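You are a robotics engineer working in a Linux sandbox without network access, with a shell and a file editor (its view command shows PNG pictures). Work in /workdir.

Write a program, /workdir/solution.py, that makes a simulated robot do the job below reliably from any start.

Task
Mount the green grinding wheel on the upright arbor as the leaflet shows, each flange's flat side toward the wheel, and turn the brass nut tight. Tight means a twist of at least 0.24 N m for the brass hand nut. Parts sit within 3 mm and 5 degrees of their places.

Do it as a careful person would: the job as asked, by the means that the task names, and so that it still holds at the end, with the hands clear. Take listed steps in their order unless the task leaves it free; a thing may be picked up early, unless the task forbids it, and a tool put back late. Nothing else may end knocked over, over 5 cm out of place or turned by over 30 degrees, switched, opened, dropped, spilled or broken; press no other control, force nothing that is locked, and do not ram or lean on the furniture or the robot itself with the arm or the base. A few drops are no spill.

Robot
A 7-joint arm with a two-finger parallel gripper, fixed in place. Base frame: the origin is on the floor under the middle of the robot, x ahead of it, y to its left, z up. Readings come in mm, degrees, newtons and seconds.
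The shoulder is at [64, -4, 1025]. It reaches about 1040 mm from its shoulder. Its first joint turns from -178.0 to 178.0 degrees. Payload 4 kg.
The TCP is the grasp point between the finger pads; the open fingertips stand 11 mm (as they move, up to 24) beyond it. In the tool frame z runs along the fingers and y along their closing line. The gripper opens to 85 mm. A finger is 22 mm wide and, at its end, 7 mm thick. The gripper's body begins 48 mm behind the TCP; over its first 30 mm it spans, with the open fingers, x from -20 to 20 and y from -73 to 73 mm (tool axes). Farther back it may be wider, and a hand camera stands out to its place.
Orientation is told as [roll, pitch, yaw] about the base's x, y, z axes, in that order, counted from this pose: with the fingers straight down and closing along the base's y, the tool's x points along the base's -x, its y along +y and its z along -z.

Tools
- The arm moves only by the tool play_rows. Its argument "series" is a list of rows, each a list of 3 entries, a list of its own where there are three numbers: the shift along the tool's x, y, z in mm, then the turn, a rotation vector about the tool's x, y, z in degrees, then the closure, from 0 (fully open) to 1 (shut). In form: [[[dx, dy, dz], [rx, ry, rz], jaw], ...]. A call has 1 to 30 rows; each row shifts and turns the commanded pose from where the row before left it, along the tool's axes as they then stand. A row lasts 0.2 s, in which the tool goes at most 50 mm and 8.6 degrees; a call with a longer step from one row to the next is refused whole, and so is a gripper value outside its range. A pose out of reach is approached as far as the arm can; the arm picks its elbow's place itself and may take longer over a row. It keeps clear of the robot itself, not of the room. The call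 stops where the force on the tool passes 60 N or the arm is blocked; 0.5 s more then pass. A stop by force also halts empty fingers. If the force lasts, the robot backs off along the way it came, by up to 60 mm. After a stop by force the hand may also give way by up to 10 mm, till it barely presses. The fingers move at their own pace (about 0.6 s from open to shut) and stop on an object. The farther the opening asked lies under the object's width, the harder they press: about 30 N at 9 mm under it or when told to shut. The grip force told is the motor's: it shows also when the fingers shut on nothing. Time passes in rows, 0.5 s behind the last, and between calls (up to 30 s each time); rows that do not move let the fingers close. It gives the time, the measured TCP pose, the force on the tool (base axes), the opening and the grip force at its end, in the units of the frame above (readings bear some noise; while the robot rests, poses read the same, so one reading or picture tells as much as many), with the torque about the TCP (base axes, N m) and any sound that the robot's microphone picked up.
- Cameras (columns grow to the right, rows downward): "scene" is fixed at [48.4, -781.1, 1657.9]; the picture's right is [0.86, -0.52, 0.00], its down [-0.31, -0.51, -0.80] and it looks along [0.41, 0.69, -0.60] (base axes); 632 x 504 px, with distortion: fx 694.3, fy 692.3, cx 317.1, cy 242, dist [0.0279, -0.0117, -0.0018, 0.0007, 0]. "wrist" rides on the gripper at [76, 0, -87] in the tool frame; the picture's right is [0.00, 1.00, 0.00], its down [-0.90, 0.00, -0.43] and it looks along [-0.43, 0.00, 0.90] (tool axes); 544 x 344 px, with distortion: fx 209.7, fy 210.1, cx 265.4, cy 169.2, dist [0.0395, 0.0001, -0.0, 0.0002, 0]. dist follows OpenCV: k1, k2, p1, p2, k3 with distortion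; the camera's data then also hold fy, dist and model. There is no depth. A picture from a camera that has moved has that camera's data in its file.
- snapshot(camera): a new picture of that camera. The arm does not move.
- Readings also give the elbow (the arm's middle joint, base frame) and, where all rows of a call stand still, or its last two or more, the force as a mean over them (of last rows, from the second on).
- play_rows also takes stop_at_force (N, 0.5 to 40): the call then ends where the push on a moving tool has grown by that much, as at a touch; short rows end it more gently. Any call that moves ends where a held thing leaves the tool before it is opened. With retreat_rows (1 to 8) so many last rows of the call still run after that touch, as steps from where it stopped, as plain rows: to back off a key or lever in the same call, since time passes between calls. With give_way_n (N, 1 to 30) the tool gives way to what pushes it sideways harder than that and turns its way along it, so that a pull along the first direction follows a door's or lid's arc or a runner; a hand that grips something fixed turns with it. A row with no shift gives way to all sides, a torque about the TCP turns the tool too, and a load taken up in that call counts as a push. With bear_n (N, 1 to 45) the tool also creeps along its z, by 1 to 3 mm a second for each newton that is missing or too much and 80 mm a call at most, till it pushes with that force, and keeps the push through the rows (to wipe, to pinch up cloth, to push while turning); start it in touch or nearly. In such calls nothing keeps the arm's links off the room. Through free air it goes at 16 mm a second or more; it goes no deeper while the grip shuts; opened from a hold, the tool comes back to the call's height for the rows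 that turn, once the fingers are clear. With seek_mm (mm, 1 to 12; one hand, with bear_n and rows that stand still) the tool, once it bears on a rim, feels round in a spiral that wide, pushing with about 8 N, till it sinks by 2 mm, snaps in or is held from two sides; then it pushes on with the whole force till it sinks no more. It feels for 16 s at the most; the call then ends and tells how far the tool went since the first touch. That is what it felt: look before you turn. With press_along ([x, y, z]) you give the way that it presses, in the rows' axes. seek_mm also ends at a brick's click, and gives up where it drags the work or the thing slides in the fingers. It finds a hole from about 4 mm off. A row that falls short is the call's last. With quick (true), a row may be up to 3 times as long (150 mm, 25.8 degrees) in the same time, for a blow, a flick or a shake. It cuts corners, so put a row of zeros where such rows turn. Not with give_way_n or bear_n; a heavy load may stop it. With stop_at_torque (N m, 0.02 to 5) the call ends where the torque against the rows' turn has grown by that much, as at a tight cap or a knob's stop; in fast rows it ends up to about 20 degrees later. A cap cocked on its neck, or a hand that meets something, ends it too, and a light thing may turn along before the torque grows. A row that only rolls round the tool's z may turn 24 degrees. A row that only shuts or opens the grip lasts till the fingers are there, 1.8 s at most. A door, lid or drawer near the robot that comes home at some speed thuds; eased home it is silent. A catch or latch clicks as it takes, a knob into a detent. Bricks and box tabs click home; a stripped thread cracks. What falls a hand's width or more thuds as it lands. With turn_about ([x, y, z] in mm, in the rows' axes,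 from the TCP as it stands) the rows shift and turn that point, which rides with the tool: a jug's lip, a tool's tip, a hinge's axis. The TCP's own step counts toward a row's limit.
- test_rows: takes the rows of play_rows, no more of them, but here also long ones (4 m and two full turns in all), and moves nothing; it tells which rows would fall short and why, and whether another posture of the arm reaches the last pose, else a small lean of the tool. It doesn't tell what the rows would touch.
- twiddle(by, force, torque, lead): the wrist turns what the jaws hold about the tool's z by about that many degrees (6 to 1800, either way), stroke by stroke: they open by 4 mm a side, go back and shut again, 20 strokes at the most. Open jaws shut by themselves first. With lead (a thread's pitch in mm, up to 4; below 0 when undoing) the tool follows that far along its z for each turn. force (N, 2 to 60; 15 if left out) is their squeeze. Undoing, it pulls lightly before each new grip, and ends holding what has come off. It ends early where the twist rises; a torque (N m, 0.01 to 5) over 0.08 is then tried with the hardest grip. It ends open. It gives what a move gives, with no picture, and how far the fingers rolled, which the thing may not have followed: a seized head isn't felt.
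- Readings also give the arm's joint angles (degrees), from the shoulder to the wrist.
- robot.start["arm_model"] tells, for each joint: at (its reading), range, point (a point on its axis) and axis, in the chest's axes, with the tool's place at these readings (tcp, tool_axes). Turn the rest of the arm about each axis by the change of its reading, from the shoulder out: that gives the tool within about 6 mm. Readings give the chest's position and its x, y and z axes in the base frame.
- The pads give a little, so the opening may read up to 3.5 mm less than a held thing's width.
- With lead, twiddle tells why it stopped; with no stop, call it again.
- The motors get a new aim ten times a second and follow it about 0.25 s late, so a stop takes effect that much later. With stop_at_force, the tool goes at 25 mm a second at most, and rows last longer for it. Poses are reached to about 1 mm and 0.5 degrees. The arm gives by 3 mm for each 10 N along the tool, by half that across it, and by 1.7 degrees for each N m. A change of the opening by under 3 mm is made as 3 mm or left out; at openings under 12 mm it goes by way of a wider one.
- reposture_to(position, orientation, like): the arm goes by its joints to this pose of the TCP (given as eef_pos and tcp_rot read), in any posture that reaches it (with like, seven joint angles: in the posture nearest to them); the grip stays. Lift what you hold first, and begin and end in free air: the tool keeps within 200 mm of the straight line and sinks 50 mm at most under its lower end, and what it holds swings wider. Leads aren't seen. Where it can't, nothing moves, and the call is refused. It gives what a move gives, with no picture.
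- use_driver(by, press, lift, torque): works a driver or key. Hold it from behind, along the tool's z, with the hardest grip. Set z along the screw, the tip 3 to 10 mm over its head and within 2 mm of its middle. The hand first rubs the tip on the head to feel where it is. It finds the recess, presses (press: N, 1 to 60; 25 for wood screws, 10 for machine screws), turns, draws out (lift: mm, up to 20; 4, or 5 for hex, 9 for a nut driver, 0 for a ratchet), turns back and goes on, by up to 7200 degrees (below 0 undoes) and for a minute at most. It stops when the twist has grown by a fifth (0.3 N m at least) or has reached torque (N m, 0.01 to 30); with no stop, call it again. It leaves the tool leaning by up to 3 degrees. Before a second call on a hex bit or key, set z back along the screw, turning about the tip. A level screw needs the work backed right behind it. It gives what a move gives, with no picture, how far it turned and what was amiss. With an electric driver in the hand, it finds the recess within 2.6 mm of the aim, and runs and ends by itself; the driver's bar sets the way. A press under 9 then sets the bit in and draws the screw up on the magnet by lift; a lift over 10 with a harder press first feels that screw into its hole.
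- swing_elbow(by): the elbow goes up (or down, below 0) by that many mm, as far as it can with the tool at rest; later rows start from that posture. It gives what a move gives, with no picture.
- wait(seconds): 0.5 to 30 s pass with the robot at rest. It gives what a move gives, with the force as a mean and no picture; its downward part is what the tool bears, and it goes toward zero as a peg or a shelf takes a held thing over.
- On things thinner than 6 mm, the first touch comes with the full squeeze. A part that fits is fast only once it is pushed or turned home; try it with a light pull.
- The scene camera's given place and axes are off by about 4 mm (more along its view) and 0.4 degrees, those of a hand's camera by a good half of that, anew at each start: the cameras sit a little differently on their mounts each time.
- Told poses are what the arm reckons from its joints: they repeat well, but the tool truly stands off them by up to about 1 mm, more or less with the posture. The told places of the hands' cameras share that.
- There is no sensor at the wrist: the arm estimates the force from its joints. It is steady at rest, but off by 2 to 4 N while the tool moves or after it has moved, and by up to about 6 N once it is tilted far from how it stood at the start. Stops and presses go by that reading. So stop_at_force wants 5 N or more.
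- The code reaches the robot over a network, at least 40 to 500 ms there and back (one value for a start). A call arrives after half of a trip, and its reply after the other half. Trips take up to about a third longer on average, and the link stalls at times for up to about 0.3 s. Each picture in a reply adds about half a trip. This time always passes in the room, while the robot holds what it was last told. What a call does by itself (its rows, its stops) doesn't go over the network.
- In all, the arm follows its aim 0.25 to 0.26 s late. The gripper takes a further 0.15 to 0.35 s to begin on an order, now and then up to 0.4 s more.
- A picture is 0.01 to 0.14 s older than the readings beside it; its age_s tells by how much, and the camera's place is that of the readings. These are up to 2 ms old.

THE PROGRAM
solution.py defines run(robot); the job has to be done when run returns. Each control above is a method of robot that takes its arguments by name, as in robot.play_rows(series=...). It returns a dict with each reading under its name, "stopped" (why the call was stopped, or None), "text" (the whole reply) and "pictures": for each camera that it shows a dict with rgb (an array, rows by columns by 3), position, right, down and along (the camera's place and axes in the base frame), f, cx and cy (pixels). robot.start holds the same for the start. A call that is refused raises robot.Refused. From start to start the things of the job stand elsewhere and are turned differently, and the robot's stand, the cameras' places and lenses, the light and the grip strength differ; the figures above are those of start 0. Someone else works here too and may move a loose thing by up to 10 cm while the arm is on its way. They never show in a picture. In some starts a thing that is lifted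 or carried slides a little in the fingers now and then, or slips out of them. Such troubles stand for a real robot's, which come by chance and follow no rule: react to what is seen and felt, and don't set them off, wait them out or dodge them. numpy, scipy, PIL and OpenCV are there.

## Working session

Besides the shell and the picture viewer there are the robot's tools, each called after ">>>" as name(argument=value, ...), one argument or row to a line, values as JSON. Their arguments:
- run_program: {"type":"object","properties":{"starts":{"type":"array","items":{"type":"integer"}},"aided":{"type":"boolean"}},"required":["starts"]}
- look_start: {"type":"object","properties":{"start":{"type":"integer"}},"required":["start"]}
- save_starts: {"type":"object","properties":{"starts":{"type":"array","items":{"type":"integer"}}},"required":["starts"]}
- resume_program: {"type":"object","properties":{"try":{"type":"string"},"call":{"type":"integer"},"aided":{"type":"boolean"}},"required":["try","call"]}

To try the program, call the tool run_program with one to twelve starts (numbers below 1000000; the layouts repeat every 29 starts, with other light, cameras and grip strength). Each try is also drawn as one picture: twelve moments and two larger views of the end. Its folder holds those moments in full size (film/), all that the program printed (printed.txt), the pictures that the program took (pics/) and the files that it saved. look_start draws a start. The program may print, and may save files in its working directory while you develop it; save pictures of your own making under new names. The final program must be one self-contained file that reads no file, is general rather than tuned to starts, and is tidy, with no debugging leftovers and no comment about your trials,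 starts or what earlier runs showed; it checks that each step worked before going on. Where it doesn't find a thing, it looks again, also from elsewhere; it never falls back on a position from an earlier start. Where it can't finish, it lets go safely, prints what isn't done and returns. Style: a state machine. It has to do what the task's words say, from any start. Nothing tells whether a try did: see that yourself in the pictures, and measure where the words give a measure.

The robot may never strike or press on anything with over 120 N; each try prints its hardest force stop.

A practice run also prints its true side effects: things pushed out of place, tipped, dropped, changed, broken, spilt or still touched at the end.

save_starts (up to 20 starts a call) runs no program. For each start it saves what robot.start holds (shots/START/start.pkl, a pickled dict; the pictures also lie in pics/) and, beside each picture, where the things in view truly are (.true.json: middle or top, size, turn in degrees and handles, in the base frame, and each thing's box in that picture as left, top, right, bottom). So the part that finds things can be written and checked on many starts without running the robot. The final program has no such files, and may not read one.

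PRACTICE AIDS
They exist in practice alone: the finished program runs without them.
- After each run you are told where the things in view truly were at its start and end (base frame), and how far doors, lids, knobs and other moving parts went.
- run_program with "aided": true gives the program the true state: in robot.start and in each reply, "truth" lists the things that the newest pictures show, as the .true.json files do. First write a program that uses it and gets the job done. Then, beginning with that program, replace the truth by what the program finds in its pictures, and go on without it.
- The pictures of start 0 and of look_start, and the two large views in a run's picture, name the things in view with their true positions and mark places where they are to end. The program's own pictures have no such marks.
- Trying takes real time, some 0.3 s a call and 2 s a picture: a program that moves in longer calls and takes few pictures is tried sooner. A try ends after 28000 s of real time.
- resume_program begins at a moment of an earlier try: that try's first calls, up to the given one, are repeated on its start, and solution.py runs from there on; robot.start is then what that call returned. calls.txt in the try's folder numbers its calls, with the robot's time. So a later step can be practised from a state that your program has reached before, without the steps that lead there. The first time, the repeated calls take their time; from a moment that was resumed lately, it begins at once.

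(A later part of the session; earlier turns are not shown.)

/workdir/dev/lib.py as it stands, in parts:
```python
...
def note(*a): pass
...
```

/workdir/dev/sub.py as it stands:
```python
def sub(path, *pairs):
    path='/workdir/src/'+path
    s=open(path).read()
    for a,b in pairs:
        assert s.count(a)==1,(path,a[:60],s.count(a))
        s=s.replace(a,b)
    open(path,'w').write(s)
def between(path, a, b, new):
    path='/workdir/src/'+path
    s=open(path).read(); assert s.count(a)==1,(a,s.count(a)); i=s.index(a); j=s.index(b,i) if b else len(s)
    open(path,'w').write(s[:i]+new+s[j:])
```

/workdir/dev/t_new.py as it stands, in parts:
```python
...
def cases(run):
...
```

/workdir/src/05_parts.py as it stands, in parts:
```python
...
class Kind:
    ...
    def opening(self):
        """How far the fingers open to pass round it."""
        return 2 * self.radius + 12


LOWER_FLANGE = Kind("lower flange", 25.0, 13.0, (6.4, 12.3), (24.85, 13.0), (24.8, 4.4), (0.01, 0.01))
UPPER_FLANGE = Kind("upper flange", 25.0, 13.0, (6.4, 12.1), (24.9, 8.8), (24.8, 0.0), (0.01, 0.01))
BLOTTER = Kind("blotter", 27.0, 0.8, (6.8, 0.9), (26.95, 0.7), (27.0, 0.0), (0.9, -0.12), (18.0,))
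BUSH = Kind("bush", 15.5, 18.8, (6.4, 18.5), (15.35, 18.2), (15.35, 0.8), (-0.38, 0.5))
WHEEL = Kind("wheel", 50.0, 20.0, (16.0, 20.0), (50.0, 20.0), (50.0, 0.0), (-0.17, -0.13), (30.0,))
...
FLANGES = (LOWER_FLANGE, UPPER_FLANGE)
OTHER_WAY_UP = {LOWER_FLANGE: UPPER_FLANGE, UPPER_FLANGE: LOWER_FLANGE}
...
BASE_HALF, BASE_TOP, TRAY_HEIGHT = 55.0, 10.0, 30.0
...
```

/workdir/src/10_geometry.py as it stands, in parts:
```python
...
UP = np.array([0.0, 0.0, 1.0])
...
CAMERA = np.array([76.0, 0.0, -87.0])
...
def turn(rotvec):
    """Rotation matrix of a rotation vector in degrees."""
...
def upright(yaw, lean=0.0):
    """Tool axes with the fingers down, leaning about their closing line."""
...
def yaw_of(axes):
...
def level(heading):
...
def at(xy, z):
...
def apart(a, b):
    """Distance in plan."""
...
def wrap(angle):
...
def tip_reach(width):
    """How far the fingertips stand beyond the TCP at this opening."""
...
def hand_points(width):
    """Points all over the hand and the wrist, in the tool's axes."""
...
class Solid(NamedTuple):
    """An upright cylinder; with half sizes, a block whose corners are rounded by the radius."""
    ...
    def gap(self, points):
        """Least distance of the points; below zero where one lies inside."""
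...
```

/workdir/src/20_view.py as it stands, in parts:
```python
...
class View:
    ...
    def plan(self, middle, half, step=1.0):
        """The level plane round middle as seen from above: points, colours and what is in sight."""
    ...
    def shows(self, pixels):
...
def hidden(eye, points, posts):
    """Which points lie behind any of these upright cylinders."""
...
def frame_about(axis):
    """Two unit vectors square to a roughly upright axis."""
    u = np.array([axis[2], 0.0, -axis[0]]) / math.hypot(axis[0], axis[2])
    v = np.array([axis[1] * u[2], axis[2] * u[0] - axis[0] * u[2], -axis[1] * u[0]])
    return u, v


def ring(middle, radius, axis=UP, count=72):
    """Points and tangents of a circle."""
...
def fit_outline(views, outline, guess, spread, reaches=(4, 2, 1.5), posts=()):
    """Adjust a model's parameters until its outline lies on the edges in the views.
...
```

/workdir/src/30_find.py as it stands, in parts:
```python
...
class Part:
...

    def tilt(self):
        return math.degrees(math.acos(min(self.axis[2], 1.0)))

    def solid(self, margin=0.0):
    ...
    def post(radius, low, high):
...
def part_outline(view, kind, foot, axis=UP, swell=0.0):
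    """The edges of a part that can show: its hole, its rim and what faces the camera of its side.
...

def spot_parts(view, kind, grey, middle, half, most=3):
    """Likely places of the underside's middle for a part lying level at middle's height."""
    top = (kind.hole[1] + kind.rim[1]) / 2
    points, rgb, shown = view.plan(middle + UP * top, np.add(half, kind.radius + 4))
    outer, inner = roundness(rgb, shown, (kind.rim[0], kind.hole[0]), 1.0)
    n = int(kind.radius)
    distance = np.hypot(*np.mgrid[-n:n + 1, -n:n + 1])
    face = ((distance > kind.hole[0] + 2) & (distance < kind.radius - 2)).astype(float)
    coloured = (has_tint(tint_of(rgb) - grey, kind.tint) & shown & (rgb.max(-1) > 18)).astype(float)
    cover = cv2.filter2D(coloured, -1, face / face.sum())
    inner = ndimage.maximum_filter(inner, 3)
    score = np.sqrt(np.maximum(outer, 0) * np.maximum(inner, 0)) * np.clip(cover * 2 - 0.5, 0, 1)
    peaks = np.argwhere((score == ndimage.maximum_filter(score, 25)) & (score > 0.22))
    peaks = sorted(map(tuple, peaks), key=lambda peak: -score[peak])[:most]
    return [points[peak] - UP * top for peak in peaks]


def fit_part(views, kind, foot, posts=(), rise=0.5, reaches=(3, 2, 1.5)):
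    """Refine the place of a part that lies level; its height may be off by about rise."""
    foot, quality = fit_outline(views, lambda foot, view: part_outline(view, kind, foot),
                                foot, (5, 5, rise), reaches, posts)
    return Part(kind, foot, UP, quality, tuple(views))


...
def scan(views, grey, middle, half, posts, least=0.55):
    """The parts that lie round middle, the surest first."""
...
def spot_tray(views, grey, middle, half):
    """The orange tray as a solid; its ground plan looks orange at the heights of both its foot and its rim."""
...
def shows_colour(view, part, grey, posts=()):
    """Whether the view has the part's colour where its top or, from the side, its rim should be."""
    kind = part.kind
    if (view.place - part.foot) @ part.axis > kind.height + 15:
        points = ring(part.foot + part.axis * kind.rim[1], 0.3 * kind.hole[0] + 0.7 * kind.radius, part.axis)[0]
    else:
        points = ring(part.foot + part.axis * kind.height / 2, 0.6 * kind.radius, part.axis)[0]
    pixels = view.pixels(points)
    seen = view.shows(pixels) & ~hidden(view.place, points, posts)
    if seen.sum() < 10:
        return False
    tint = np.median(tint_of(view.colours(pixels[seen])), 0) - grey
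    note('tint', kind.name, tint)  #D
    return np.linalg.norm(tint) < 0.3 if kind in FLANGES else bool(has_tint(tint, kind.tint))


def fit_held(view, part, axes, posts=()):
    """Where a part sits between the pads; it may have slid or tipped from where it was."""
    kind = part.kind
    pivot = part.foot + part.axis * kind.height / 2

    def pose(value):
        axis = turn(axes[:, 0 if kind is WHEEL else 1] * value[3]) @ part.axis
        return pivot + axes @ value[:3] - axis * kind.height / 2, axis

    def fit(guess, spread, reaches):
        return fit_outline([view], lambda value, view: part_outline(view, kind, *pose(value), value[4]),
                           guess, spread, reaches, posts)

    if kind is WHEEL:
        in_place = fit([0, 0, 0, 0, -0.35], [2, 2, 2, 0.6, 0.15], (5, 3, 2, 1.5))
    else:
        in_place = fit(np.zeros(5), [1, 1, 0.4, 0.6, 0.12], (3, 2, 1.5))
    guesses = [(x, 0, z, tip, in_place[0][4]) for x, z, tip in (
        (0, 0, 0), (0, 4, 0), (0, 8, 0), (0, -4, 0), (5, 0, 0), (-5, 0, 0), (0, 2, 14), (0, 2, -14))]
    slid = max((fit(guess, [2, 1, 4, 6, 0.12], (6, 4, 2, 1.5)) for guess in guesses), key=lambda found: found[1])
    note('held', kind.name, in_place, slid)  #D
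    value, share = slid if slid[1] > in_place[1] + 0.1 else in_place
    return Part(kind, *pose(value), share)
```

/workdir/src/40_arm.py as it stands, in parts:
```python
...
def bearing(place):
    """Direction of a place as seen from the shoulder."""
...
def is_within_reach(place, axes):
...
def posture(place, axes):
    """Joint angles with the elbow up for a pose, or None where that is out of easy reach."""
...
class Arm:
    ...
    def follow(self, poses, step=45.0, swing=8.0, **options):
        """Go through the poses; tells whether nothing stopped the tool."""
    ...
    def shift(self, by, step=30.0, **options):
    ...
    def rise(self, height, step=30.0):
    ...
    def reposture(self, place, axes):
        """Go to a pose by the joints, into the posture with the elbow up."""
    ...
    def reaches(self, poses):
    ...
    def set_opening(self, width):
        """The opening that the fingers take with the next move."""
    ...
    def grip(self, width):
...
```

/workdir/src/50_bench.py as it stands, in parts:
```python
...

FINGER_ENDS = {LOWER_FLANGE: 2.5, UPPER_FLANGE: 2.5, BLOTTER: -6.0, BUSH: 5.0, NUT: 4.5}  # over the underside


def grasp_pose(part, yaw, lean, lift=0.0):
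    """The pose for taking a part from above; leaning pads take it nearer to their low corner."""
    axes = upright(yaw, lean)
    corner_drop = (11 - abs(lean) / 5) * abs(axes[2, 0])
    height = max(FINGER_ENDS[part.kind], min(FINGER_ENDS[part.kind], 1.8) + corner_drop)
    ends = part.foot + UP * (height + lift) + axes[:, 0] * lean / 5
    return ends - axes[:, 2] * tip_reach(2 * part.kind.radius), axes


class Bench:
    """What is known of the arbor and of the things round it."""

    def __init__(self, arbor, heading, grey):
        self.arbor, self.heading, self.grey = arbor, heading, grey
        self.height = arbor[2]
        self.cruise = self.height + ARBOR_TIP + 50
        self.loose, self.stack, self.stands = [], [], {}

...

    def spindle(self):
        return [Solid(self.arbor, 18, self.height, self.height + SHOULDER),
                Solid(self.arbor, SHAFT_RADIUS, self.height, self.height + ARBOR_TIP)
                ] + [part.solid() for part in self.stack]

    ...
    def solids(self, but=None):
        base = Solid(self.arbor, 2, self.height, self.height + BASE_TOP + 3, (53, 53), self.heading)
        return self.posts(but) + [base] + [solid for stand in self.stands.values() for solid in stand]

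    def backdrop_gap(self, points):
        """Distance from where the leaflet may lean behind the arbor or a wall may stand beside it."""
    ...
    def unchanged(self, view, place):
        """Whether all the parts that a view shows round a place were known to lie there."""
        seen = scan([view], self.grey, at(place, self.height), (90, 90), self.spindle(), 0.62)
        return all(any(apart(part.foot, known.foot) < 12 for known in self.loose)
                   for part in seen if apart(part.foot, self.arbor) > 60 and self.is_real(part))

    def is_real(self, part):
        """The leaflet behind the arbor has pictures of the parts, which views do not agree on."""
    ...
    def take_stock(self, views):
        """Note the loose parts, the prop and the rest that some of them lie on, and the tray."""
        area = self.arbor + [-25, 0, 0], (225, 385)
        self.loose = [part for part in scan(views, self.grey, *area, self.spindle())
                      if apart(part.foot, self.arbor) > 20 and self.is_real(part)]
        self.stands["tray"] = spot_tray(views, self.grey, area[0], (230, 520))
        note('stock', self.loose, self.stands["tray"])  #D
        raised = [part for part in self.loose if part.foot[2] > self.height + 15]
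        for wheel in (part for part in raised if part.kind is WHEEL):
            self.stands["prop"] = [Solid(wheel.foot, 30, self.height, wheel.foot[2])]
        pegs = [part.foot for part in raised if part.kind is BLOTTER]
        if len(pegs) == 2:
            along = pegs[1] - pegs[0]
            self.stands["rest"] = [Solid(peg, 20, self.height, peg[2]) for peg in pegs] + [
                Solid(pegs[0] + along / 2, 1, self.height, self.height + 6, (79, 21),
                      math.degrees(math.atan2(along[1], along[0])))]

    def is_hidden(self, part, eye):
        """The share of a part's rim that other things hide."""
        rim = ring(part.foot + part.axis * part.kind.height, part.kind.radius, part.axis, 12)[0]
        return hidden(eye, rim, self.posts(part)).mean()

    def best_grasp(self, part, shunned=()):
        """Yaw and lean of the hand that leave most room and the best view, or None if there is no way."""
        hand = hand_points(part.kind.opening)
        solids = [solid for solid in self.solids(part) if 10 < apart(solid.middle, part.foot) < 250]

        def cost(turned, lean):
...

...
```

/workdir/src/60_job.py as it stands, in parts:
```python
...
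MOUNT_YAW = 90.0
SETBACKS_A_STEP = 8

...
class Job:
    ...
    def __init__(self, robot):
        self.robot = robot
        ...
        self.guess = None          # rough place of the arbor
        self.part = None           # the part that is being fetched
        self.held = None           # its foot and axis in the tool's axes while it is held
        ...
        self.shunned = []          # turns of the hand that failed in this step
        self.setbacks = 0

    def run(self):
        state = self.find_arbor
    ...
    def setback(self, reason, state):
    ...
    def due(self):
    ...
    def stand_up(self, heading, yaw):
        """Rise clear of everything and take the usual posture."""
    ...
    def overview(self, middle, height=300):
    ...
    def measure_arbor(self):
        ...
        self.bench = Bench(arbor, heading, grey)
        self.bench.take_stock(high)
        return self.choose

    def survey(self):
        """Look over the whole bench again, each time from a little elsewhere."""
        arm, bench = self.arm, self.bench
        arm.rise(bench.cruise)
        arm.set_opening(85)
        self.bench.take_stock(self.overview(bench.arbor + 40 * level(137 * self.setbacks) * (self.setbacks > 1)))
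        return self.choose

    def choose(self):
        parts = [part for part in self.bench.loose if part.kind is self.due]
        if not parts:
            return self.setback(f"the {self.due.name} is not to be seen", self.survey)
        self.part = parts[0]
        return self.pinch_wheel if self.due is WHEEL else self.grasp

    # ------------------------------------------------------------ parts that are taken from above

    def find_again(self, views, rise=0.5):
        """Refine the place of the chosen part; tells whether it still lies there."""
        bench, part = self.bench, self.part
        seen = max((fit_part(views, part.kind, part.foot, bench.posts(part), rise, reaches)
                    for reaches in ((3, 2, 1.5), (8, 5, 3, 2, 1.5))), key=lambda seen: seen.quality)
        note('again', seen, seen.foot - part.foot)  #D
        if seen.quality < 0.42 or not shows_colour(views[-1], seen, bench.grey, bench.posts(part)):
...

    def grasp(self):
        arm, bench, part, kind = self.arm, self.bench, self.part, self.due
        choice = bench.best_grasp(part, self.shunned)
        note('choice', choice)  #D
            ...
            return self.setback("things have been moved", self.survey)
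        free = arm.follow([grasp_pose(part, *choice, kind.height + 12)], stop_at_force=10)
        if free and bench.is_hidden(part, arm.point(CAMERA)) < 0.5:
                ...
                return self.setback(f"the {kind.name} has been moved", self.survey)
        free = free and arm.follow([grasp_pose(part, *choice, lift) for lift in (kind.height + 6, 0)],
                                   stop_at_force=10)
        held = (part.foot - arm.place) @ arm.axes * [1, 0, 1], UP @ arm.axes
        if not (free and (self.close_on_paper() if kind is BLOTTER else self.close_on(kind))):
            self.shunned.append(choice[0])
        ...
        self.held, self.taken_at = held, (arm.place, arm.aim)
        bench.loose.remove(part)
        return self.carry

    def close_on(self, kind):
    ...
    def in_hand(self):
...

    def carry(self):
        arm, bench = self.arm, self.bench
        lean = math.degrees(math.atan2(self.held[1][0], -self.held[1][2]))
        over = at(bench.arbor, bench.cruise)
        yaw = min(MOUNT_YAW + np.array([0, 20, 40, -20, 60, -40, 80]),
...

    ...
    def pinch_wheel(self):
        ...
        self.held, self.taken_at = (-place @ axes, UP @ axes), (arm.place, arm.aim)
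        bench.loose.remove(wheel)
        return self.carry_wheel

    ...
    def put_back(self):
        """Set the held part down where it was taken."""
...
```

```bash
cd /workdir; cp -r src dev/src_before_fallen; cat > src/35_fallen.py <<'E'
# ---------------------------------------------------------------- finding a part that has fallen


def spot_changes(before, after, middle, half, posts, most=3):
    """Places where the later of two sets of like views has new edges, the strongest first."""
    maps = []
    for pair in zip(before, after):
        edges, usable = [], True
        for view in pair:
            points, rgb, shown = view.plan(middle, half, 2.0)
            edges.append(np.sqrt(np.square(np.gradient(np.log(rgb + 12.0), axis=(0, 1))).sum(0).mean(-1)))
            usable = usable & shown & ~hidden(view.place, points.reshape(-1, 3), posts).reshape(shown.shape)
        usable = ndimage.binary_erosion(usable, iterations=2)
        new = np.clip(edges[1] - 1.2 * ndimage.maximum_filter(edges[0], 3) - 0.015, 0, 0.06) * usable
        weight = cv2.GaussianBlur(usable.astype(float), (0, 0), 7)
        maps.append(np.ma.masked_where(weight < 0.6, cv2.GaussianBlur(new, (0, 0), 7) / np.maximum(weight, 0.6)))
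    maps = np.ma.array(maps)
    score = np.exp(np.ma.log(maps + 5e-4).mean(0)).filled(0) * (maps.count(0) > 1)
    return [points[peak] for peak in peaks_of(score, 0.007, most)]


def edge_field(view):
    """For each pixel, the clearness and the doubled angle of the edge that runs through it."""
    gy, gx = np.gradient(cv2.GaussianBlur(np.log(view.rgb + 12.0), (0, 0), 0.7), axis=(0, 1))
    power = (gx * gx + gy * gy).sum(-1) + 3 * 0.015 ** 2
    field = np.stack([(gy * gy - gx * gx).sum(-1), -2 * (gx * gy).sum(-1)], -1)
    return (field * (view.clear / power)[..., None]).astype(np.float32)


def attitudes(kind):
    """Directions that a part's axis may have; only a flange has two unlike sides."""
    for tilt, count in ((0, 1), (12, 6), (24, 10), (40, 12), (62, 12), (90, 20),
                        (118, 12), (140, 12), (156, 10), (168, 6), (180, 1)):
        if tilt <= 90 or kind in FLANGES:
            yield from (turn(level(7 + 360 * k / count) * tilt) @ UP for k in range(count))


def guess_poses(views, kind, near, posts, most=6):
    """The poses near a place on the bench whose outlines match the views best, with their scores."""
    span = np.arange(-20, 21, 2.5)
    shifts = np.array(list(itertools.product(span, span, (0, 4, 8, 12, 18, 30))))
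    fields = [edge_field(view) for view in views]
    guesses = []
    for axis in attitudes(kind):
        middle = near + UP * kind.half_height(axis)
        foot, score = middle - axis * kind.height / 2, np.zeros(len(shifts))
        for view, field in zip(views, fields):
            points, tangents, seen = map(np.concatenate, zip(*part_outline(view, kind, foot, axis)))
            use = np.flatnonzero(seen & ~hidden(view.place, points, posts))[::2]
            if len(use) < 10:
                continue
            here = view.pixels(points[use])
            dx, dy = (view.pixels(points[use] + 0.1 * tangents[use]) - here).T
            wanted = np.stack([dx * dx - dy * dy, 2 * dx * dy], 1) / (dx * dx + dy * dy + 1e-12)[:, None]
            scale = np.linalg.norm(middle - view.place) / np.linalg.norm(middle + shifts - view.place, axis=1)
            pixels = view.pixels(middle + shifts)[:, None] + (here - view.pixels(middle)) * scale[:, None, None]
            found = cv2.remap(field, pixels.astype(np.float32), None, cv2.INTER_LINEAR)
            score += found.reshape(len(shifts), -1) @ wanted.ravel() / (len(use) * len(views))
        guesses.append(Part(kind, foot + shifts[score.argmax()], axis, score.max()))
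    return sorted(guesses, key=lambda part: -part.quality)[:most]


def fit_pose(views, guess, posts):
    """Refine the place and the attitude of a part."""
    kind, (u, v) = guess.kind, frame_about(guess.axis)

    def pose(value):
        axis = turn(u * value[3] + v * value[4]) @ guess.axis
        return value[:3] - axis * kind.height / 2, axis

    value, share = fit_outline(views, lambda value, view: part_outline(view, kind, *pose(value)),
                               [*guess.middle(), 0, 0], (4, 4, 4, 8, 8), (3, 2, 1.5), posts)
    part = Part(kind, *pose(value), share, tuple(views))
    return part if part.axis[2] > 0 else part.other_way_up()


def find_lying(views, kind, near, grey, posts):
    """A part of this kind that lies in any attitude near a place on the bench, or None."""
    views = [view for view in views if view.shows(view.pixels(near))]
    if len(views) < 3:
        return None
    guesses = guess_poses(views, kind, near, posts)
    part = max((fit_pose(views, guess, posts) for guess in guesses), key=lambda part: part.quality)
    coloured = sum(shows_colour(view, part, grey, posts) for view in views)
    note('lying', near, part, part.axis, guesses[0].quality, coloured, len(views))  #D
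    return part if guesses[0].quality > 0.35 and part.quality > 0.52 and 2 * coloured > len(views) else None
E
cd dev; python3 - <<'E'
from sub import *
sub('05_parts.py',('''        return 2 * self.radius + 12
''','''        return 2 * self.radius + 12

    def half_height(self, axis):
        """How far it reaches under its middle when its axis has this direction."""
        return self.radius * math.hypot(axis[0], axis[1]) + self.height / 2 * abs(axis[2])
'''))
sub('30_find.py',('''    def tilt(self):''','''    def middle(self):
        return self.foot + self.axis * self.kind.height / 2

    def other_way_up(self):
        """The same body, told from its other face."""
        return replace(self, kind=OTHER_WAY_UP.get(self.kind, self.kind), axis=-self.axis,
                       foot=self.foot + self.axis * self.kind.height)

    def tilt(self):'''),
("math.acos(min(self.axis[2], 1.0))","math.acos(np.clip(self.axis[2], -1, 1))"),
("def spot_parts(view",'''def peaks_of(score, least, most):
    """Indices of the highest peaks of a map."""
    peaks = np.argwhere((score == ndimage.maximum_filter(score, 25)) & (score > least))
    return sorted(map(tuple, peaks), key=lambda peak: -score[peak])[:most]


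def spot_parts(view'''),
('''    peaks = np.argwhere((score == ndimage.maximum_filter(score, 25)) & (score > 0.22))
    peaks = sorted(map(tuple, peaks), key=lambda peak: -score[peak])[:most]
    return [points[peak] - UP * top for peak in peaks]''','''    return [points[peak] - UP * top for peak in peaks_of(score, 0.22, most)]'''),
("reaches=(3, 2, 1.5)):\n    \"\"\"Refine the place of a part that lies level; its height may be off by about rise.\"\"\"","reaches=(3, 2, 1.5), axis=UP):\n    \"\"\"Refine the place of a part; its height may be off by about rise.\"\"\""),
("part_outline(view, kind, foot),\n                                foot, (5, 5, rise)","part_outline(view, kind, foot, axis),\n                                foot, (5, 5, rise)"),
("    return Part(kind, foot, UP, quality, tuple(views))","    return Part(kind, foot, axis, quality, tuple(views))"),
("    pivot = part.foot + part.axis * kind.height / 2\n",""),
("return pivot + axes @ value[:3]","return part.middle() + axes @ value[:3]"),
("ring(part.foot + part.axis * kind.height / 2, 0.6","ring(part.middle(), 0.6"),
("    kind = part.kind\n\n    def pose(value):\n        axis = turn(axes","    kind = part.kind\n\n    def pose(value):\n        axis = turn(axes"),
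)
sub('20_view.py',('"""Two unit vectors square to a roughly upright axis."""','"""Two unit vectors square to an axis."""'))
between('50_bench.py','def grasp_pose','class Bench','''MOUNT_LEANS, SET_DOWN_LEANS = (-22, 32), (-30, 68)
TOPPLING_TILT = 75.0       # a part that is let go with less tilt falls right side up


def grasp_pose(part, yaw, lean, lift=0.0):
    """The pose for taking a part from above; leaning pads take it nearer to their low corner."""
    kind, axes = part.kind, upright(yaw, lean)
    corner_drop = (11 - abs(lean) / 5) * abs(axes[2, 0])
    height = max(FINGER_ENDS[kind], min(FINGER_ENDS[kind], 1.8) + corner_drop) - 6 * (1 - part.axis[2] ** 2)
    ends = part.middle() + UP * (height - kind.height / 2 + lift) + axes[:, 0] * lean / 5
    return ends - axes[:, 2] * tip_reach(2 * kind.radius), axes


def righting_lean(part, due, axes):
    """The lean of the hand at which a part, gripped with these axes, is right side up."""
    x, _, z = part.axis @ axes * (1 if part.kind is due else -1)
    period = 360 if due in FLANGES else 180
    return (math.degrees(math.atan2(x, -z)) - 20 + period / 2) % period + 20 - period / 2


''')
sub('50_bench.py',
('''  # over the underside


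MOUNT''','''  # over the underside
MOUNT'''),
('''        base = Solid(self.arbor, 2, self.height, self.height + BASE_TOP + 3, (53, 53), self.heading)
        return self.posts(but) + [base] + [solid''','''        base = [Solid(self.arbor, 2, self.height, self.height + BASE_TOP, (53, 53), self.heading)]
        base += [Solid(self.arbor + 62 * level(self.heading + corner), 7, self.height, self.height + BASE_TOP + 4)
                 for corner in (45, 135, 225, 315)]
        return self.posts(but) + base + [solid'''),
('''                   for part in seen if apart(part.foot, self.arbor) > 60 and self.is_real(part))''',
 '''                   for part in seen if apart(part.foot, self.arbor) > 60 and apart(part.foot, place) > 25
                   and self.is_real(part))'''),
('''        area = self.arbor + [-25, 0, 0], (225, 385)
''',''),
("scan(views, self.grey, *area, self.spindle())","scan(views, self.grey, *self.area(), self.spindle())"),
("spot_tray(views, self.grey, area[0], (230, 520))","spot_tray(views, self.grey, self.area()[0], (230, 520))"),
('''    def spindle(self):''','''    def area(self):
        """Middle and half sizes of the area in which parts may lie."""
        return self.arbor + [-25, 0, 0], (225, 385)

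    def spindle(self):'''),
('''    def is_hidden(self''','''    def find_fallen(self, before, after, kind):
        """Look among the things that have changed for a part that does not lie as parts usually do."""
        middle, half = self.area()
        posts = [post._replace(radius=post.radius + 4) for post in self.spindle()[1:]]
        usual = [part for part in self.loose if part.kind is kind]
        for place in spot_changes(before, after, middle + UP * 14, half, posts):
            if usual and apart(usual[0].foot, place) > 45:
                continue
            part = find_lying(after, kind, at(place, self.height), self.grey, self.spindle())
            if part is None:
                continue
            raised = part.middle()[2] - kind.half_height(part.axis) - self.height
            if part.tilt() < 5:
                part.foot, part.axis = part.middle() - UP * kind.height / 2, UP
            if raised < 3.5:
                part.foot[2] = self.height + kind.half_height(part.axis) - part.axis[2] * kind.height / 2
            self.loose = [part] + [other for other in self.loose if apart(other.foot, part.foot) > 22]
            return

    def is_hidden(self'''))
between('50_bench.py','    def best_grasp',None,'''    def best_grasp(self, part, due, shunned=()):
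        """Yaw and lean of the hand that leave most room and the best view, or None if there is no way.
        The fingers close across the part's axis, and it should take little lean to right the part."""
        hand = hand_points(part.kind.opening)
        solids = [solid for solid in self.solids(part) if 10 < apart(solid.middle, part.foot) < 300]

        def cost(turned, lean):
            yaw = bearing(part.foot) + turned
            place, axes = grasp_pose(part, yaw, lean)
            if abs(part.axis @ axes[:, 1]) > 0.1 or not is_within_reach(place + UP * (part.kind.height + 12), axes):
                return math.inf
            righting = righting_lean(part, due, axes)
            tilt_left = abs(righting - np.clip(righting, *SET_DOWN_LEANS))
            points = hand @ axes.T + place
            gaps = np.array([solid.gap(points) for solid in solids] + [14])
            return (np.sum(np.maximum(14 - gaps, 0) ** 2) + 1000 * max(0.0, 2 - gaps.min())
                    + 0.03 * max(0.0, 30 - self.backdrop_gap(points)) ** 2
                    + 100 * self.is_hidden(part, place + axes @ CAMERA + UP * 25)
                    + 0.05 * min(abs(turned - 80), abs(turned - 280)) + max(0, abs(turned - 180) - 140)
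                    + 2 * abs(lean) + 2 * min(abs(righting), 90) + 3 * min(tilt_left, TOPPLING_TILT)
                    + 400 * (tilt_left > TOPPLING_TILT)
                    + sum(100 for other in shunned if abs(wrap(yaw - other)) < 25))

        total, turned, lean = min((cost(turned, lean), turned, lean) for turned in range(12, 349, 8)
                                  for lean in (0, 3, 6, 10, 15, 20, 25, 30, -5, -10, -20, -30, -40))
        note('grasp cost', total, turned, lean)  #D
        return (bearing(part.foot) + turned, lean) if total < 3000 else None

    def set_down_poses(self, kind, held, lean):
        """Poses in which the leaning hand sets a held part on a free spot, the roomiest first."""
        hand, solids = hand_points(kind.opening), self.solids()
        middle = held[0] + held[1] * kind.height / 2
        choices = []
        for x, y in itertools.product(range(-160, 1, 32), range(-270, 271, 30)):
            spot = self.arbor + [x, y, 0]
            room = min(solid._replace(foot=0.0).gap(spot[None]) for solid in solids)
            for turned in range(90, 271, 30) if room > kind.radius + 15 else ():
                axes = upright(bearing(spot) + turned, lean)
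                height = max(kind.half_height(axes @ held[1]) - axes[2] @ middle, 3 - (hand @ axes[2]).min())
                place = at(spot - axes @ middle, self.height + height)
                if posture(place, axes) and posture(place + UP * 240, axes):
                    points = hand @ axes.T + place
                    cost = (sum(max(0.0, 25 - solid.gap(points)) ** 2 for solid in solids)
                            + 0.1 * max(0.0, 40 - self.backdrop_gap(points)) ** 2
                            + 0.05 * max(0.0, 110 - room) ** 2 + 0.1 * abs(turned - 180))
                    choices.append((cost, place, axes))
        note('spots', len(choices), min(c[0] for c in choices))  #D
        return [(place, axes) for cost, place, axes in sorted(choices, key=lambda choice: choice[0]) if cost < 600]
''')
sub('60_job.py',
("SETBACKS_A_STEP = 8","SETBACKS_A_STEP = 14"),
("        self.part = None ","        self.first_views = None    # of the whole bench\n        self.part = None "),
("        self.bench.take_stock(high)\n","        self.bench.take_stock(high)\n        self.first_views = high\n"),
)
between('60_job.py','    def survey(self)','    # ------------------------------------------------------------ parts that are taken from above','''    def survey(self):
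        """Look over the whole bench again, as at first or, every third time, from a little elsewhere."""
        arm, bench = self.arm, self.bench
        arm.rise(bench.cruise)
        arm.set_opening(85)
        self.surveys += 1
        as_at_first = self.surveys % 3 > 0
        views = self.overview(self.guess + (0 if as_at_first else 40) * level(47 * self.surveys))
        bench.take_stock(views)
        if as_at_first and self.due not in (BLOTTER, WHEEL):
            bench.find_fallen(self.first_views, views, self.due)
        return self.choose

    def choose(self):
        parts = [part for part in self.bench.loose if part.kind is self.due]
        if self.surveys and not parts:
            parts = [part for part in self.bench.loose if part.kind is OTHER_WAY_UP.get(self.due)]
        if not parts:
            return self.setback(f"the {self.due.name} is not to be seen", self.survey)
        self.part = parts[0]
        return self.pinch_wheel if self.due is WHEEL else self.grasp

''')
sub('60_job.py',
("        self.setbacks = 0\n\n    def run","        self.setbacks = 0          # in this step\n        self.surveys = 0           # since a part was last in the hand\n\n    def run"),
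("bench.posts(part), rise, reaches)\n","bench.posts(part), rise, reaches, part.axis)\n"),
("bench.best_grasp(part, self.shunned)","bench.best_grasp(part, kind, self.shunned)"),
("        free = arm.follow([grasp_pose(part, *choice, kind.height + 12)], stop_at_force=10)","        over = 2 * kind.half_height(part.axis)\n        free = arm.follow([grasp_pose(part, *choice, over + 12)], stop_at_force=10)"),
("for lift in (kind.height + 6, 0)]","for lift in (over + 6, 0)]"),
("        held = (part.foot - arm.place) @ arm.axes * [1, 0, 1], UP @ arm.axes\n","""        righting = righting_lean(part, kind, arm.axes)
        axis = upright(0, righting)[2]
        held = (part.middle() - arm.place) @ arm.axes * [1, 0, 1] - axis * kind.height / 2, axis
"""),
("""        bench.loose.remove(part)
        return self.carry
""","""        self.surveys = 0
        bench.loose.remove(part)
        return self.carry if MOUNT_LEANS[0] < righting < MOUNT_LEANS[1] else self.turn_up
"""),
("        bench.loose.remove(wheel)\n","        self.surveys = 0\n        bench.loose.remove(wheel)\n"),
("""    def carry(self):
        arm, bench = self.arm, self.bench
        lean = math.degrees(math.atan2(self.held[1][0], -self.held[1][2]))
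""",'''    def turn_up(self):
        """Set a part that lay askew on a free spot, so that it comes to lie right side up; where
        the hand cannot turn it that far, level with its wrong side up."""
        arm, bench, kind = self.arm, self.bench, self.due
        lean = righting_lean(self.in_hand(), kind, arm.axes)
        if abs(lean - np.clip(lean, *SET_DOWN_LEANS)) > TOPPLING_TILT:
            lean = wrap(lean + 180)
        poses = bench.set_down_poses(kind, self.held, float(np.clip(lean, *SET_DOWN_LEANS)))
        arm.rise(bench.height + 250, 20)
        for place, axes in poses[:40:4]:
            if arm.width < 2 * kind.radius - 6:
                break
            if arm.reposture(place + UP * 240, axes) and arm.reaches([(place, axes)]):
                arm.follow([(place + UP * 30, axes), (place - UP, axes)], 20, stop_at_force=8)
                arm.grip(kind.opening + 8)
                arm.shift(-35 * axes[:, 2], 10)
                break
        else:
            self.put_back()
            arm.grip(kind.opening)
        self.held, self.shunned = None, []
        self.stand_up(bearing(bench.arbor), 270)
        return self.setback(f"the {kind.name} does not lie right side up", self.survey)

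    def carry(self):
        arm, bench = self.arm, self.bench
        lean = righting_lean(self.in_hand(), self.due, arm.axes)
'''),
)
E
cat > t_fall.py <<'E'
from t_new import *
import lib
for name,kind,b,ref,cur,T in cases('022'):
    if name[:2] not in sys.argv[1:]: continue
    t=time.time(); b.take_stock(cur); b.find_fallen(ref,cur,kind); p=b.loose[0]; t1=time.time()
    c=b.best_grasp(p,kind); out=''
    if c:
        place,axes=grasp_pose(p,*c); r=righting_lean(p,kind,axes); axis=upright(0,r)[2]
        held=(p.middle()-place)@axes*[1,0,1]-axis*kind.height/2,axis
        out='yaw %.0f lean %d right %.0f low %.1f'%(*c,r,(hand_points(kind.opening)@axes[2]).min()+place[2]-b.height)
        if not MOUNT_LEANS[0]<r<MOUNT_LEANS[1]:
            if abs(r-np.clip(r,*SET_DOWN_LEANS))>TOPPLING_TILT: r=wrap(r+180)
            P=b.set_down_poses(kind,held,float(np.clip(r,*SET_DOWN_LEANS))); out+=' spots %d %s yaw %.0f'%(len(P),np.round(P[0][0]-b.arbor),yaw_of(P[0][1]))
    print(name,kind.name[:5],T.get('tilt'),p.kind.name[:5],'t%.0f'%p.tilt(),np.round(p.middle()-T['centre']),out,'%.0f+%.0fs'%(t1-t,time.time()-t1),flush=True)
E
nproc; (for a in "50 61 62" "63 64 65" "66 67 68 71" "69 70"; do OMP_NUM_THREADS=1 python3 t_fall.py $a & done; wait) 2>&1 | sed 's/  */ /g' | sort
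```

```text
2
50:35 lower 180 lower t0 [-0. 1. 1.] yaw 116 lean 0 right 0 low 5.1 52+4s
50:60 lower 180 lower t0 [1. 2. 1.] yaw 114 lean 0 right 0 low 5.1 59+7s
50:85 lower 19 upper t19 [-0. 1. 1.] yaw 346 lean -30 right 131 low 11.1 spots 55 [-173. 226. 28.] yaw -131 62+5s
61:36 lower 180 lower t0 [-0. 1. 1.] yaw 306 lean -5 right -5 low 15.5 51+7s
62:36 lower 180 lower t0 [0. 2. 0.] yaw 104 lean 0 right 0 low 16.9 53+6s
63:35 lower 0 upper t0 [-0. -0. 1.] yaw 320 lean -40 right 140 low 3.8 spots 39 [-176. 229. 28.] yaw -146 59+16s
64:35 lower 180 lower t0 [-3. -2. 1.] yaw 305 lean 0 right 0 low 5.1 53+11s
64:58 lower 180 lower t0 [-2. -2. 1.] yaw 312 lean 0 right 0 low 5.1 55+8s
64:80 lower 180 lower t0 [-1. -1. 1.] yaw 326 lean -5 right -5 low 15.7 50+10s
65:76 bush 90 bush t89 [ 1. 0. -0.] yaw 25 lean -40 right 49 low 4.3 spots 148 [-11. 234. 26.] yaw -153 52+5s
66:35 lower 90 upper t89 [-0. -0. 2.] yaw 210 lean 30 right -61 low 16.6 spots 12 [-60. 232. 30.] yaw 120 56+2s
67:36 lower 0 upper t0 [-2. -2. 0.] yaw 347 lean -40 right 140 low 3.8 spots 24 [-15. 257. 28.] yaw -139 58+9s
68:36 lower 0 upper t0 [2. 1. 0.] yaw 193 lean -40 right 140 low 3.8 spots 39 [-49. 260. 28.] yaw -149 62+13s
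69:149 bush 180 bush t0 [ 1. 2. -2.] yaw 221 lean 0 right 0 low 6.3 54+4s
69:245 upper 0 upper t0 [-2. 1. -3.] yaw 99 lean 0 right 0 low 5.1 52+3s
69:270 upper 180 lower t71 [-12. -86. 17.] 25+0s
69:35 lower 180 lower t0 [-1. 1. -2.] yaw 100 lean 0 right 0 low 5.1 65+6s
69:60 lower 180 lower t0 [-1. 1. -2.] yaw 115 lean 3 right 3 low 4.5 63+5s
69:85 lower 180 lower t0 [-0. 1. -2.] yaw 278 lean 0 right 0 low 5.1 59+7s
70:125 bush 90 bush t88 [ 1. 1. -0.] yaw 196 lean -5 right 83 low 5.9 spots 55 [-170. 262. 28.] yaw -142 19+2s
70:36 lower 160 lower t18 [-1. 0. 3.] yaw 83 lean -10 right 8 low 11.3 23+1s
70:61 lower 180 lower t0 [-0. 1. 1.] yaw 97 lean 0 right 0 low 5.1 20+3s
71:35 lower 164 lower t16 [2. 0. 5.] yaw 231 lean -10 right 5 low 10.5 48+3s
71:60 lower 0 upper t0 [1. 1. 1.] yaw 345 lean -40 right 140 low 3.8 spots 33 [-174. 256. 28.] yaw -136 56+9s
```

```bash
cd /workdir; ls; wc -l src/*; cat build.sh; cat src/35_fallen.py
```

```text
__pycache__
build.sh
dev
drops.sh
ev.sh
pics
runs
seg.sh
shots
solution.py
src
start0
sum.sh
tr.sh
   10 src/00_head.py
   40 src/05_parts.py
  121 src/10_geometry.py
  165 src/20_view.py
  279 src/30_find.py
   86 src/35_fallen.py
  159 src/40_arm.py
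  169 src/50_bench.py
   64 src/55_wheel.py
  477 src/60_job.py
 1570 total
#!/bin/bash
cd /workdir
if [ "$1" = final ]; then
  python3 - <<'P'
import glob
parts=[]
for f in sorted(glob.glob('src/[0-9]*.py')):
    parts.append(''.join(l for l in open(f) if not l.rstrip().endswith('#D')).strip('\n'))
open('solution.py','w').write('\n\n\n'.join(parts)+'\n')
P
else
  for f in src/[0-9]*.py; do cat $f; echo; echo; done > solution.py; sed "s/@@DEV@@/_DROP=(); _MOST=2; _PL=0; _PC=.8; _SEED=0; $1/" dev/tail.py >> solution.py
fi
python3 -m py_compile solution.py && wc -l solution.py
# ---------------------------------------------------------------- finding a part that has fallen


def spot_changes(before, after, middle, half, posts, most=3):
    """Places where the later of two sets of like views has new edges, the strongest first."""
    maps = []
    for pair in zip(before, after):
        edges, usable = [], True
        for view in pair:
            points, rgb, shown = view.plan(middle, half, 2.0)
            edges.append(np.sqrt(np.square(np.gradient(np.log(rgb + 12.0), axis=(0, 1))).sum(0).mean(-1)))
            usable = usable & shown & ~hidden(view.place, points.reshape(-1, 3), posts).reshape(shown.shape)
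        usable = ndimage.binary_erosion(usable, iterations=2)
        new = np.clip(edges[1] - 1.2 * ndimage.maximum_filter(edges[0], 3) - 0.015, 0, 0.06) * usable
        weight = cv2.GaussianBlur(usable.astype(float), (0, 0), 7)
        maps.append(np.ma.masked_where(weight < 0.6, cv2.GaussianBlur(new, (0, 0), 7) / np.maximum(weight, 0.6)))
    maps = np.ma.array(maps)
    score = np.exp(np.ma.log(maps + 5e-4).mean(0)).filled(0) * (maps.count(0) > 1)
    return [points[peak] for peak in peaks_of(score, 0.007, most)]


def edge_field(view):
    """For each pixel, the clearness and the doubled angle of the edge that runs through it."""
    gy, gx = np.gradient(cv2.GaussianBlur(np.log(view.rgb + 12.0), (0, 0), 0.7), axis=(0, 1))
    power = (gx * gx + gy * gy).sum(-1) + 3 * 0.015 ** 2
    field = np.stack([(gy * gy - gx * gx).sum(-1), -2 * (gx * gy).sum(-1)], -1)
    return (field * (view.clear / power)[..., None]).astype(np.float32)


def attitudes(kind):
    """Directions that a part's axis may have; only a flange has two unlike sides."""
    for tilt, count in ((0, 1), (12, 6), (24, 10), (40, 12), (62, 12), (90, 20),
                        (118, 12), (140, 12), (156, 10), (168, 6), (180, 1)):
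        if tilt <= 90 or kind in FLANGES:
            yield from (turn(level(7 + 360 * k / count) * tilt) @ UP for k in range(count))


def guess_poses(views, kind, near, posts, most=6):
    """The poses near a place on the bench whose outlines match the views best, with their scores."""
    span = np.arange(-20, 21, 2.5)
    shifts = np.array(list(itertools.product(span, span, (0, 4, 8, 12, 18, 30))))
    fields = [edge_field(view) for view in views]
    guesses = []
    for axis in attitudes(kind):
        middle = near + UP * kind.half_height(axis)
        foot, score = middle - axis * kind.height / 2, np.zeros(len(shifts))
        for view, field in zip(views, fields):
            points, tangents, seen = map(np.concatenate, zip(*part_outline(view, kind, foot, axis)))
            use = np.flatnonzero(seen & ~hidden(view.place, points, posts))[::2]
            if len(use) < 10:
                continue
            here = view.pixels(points[use])
            dx, dy = (view.pixels(points[use] + 0.1 * tangents[use]) - here).T
            wanted = np.stack([dx * dx - dy * dy, 2 * dx * dy], 1) / (dx * dx + dy * dy + 1e-12)[:, None]
            scale = np.linalg.norm(middle - view.place) / np.linalg.norm(middle + shifts - view.place, axis=1)
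            pixels = view.pixels(middle + shifts)[:, None] + (here - view.pixels(middle)) * scale[:, None, None]
            found = cv2.remap(field, pixels.astype(np.float32), None, cv2.INTER_LINEAR)
            score += found.reshape(len(shifts), -1) @ wanted.ravel() / (len(use) * len(views))
        guesses.append(Part(kind, foot + shifts[score.argmax()], axis, score.max()))
    return sorted(guesses, key=lambda part: -part.quality)[:most]


def fit_pose(views, guess, posts):
    """Refine the place and the attitude of a part."""
    kind, (u, v) = guess.kind, frame_about(guess.axis)

    def pose(value):
        axis = turn(u * value[3] + v * value[4]) @ guess.axis
        return value[:3] - axis * kind.height / 2, axis

    value, share = fit_outline(views, lambda value, view: part_outline(view, kind, *pose(value)),
                               [*guess.middle(), 0, 0], (4, 4, 4, 8, 8), (3, 2, 1.5), posts)
    part = Part(kind, *pose(value), share, tuple(views))
    return part if part.axis[2] > 0 else part.other_way_up()


def find_lying(views, kind, near, grey, posts):
    """A part of this kind that lies in any attitude near a place on the bench, or None."""
    views = [view for view in views if view.shows(view.pixels(near))]
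    if len(views) < 3:
        return None
    guesses = guess_poses(views, kind, near, posts)
    part = max((fit_pose(views, guess, posts) for guess in guesses), key=lambda part: part.quality)
    coloured = sum(shows_colour(view, part, grey, posts) for view in views)
    note('lying', near, part, part.axis, guesses[0].quality, coloured, len(views))  #D
    return part if guesses[0].quality > 0.35 and part.quality > 0.52 and 2 * coloured > len(views) else None
```

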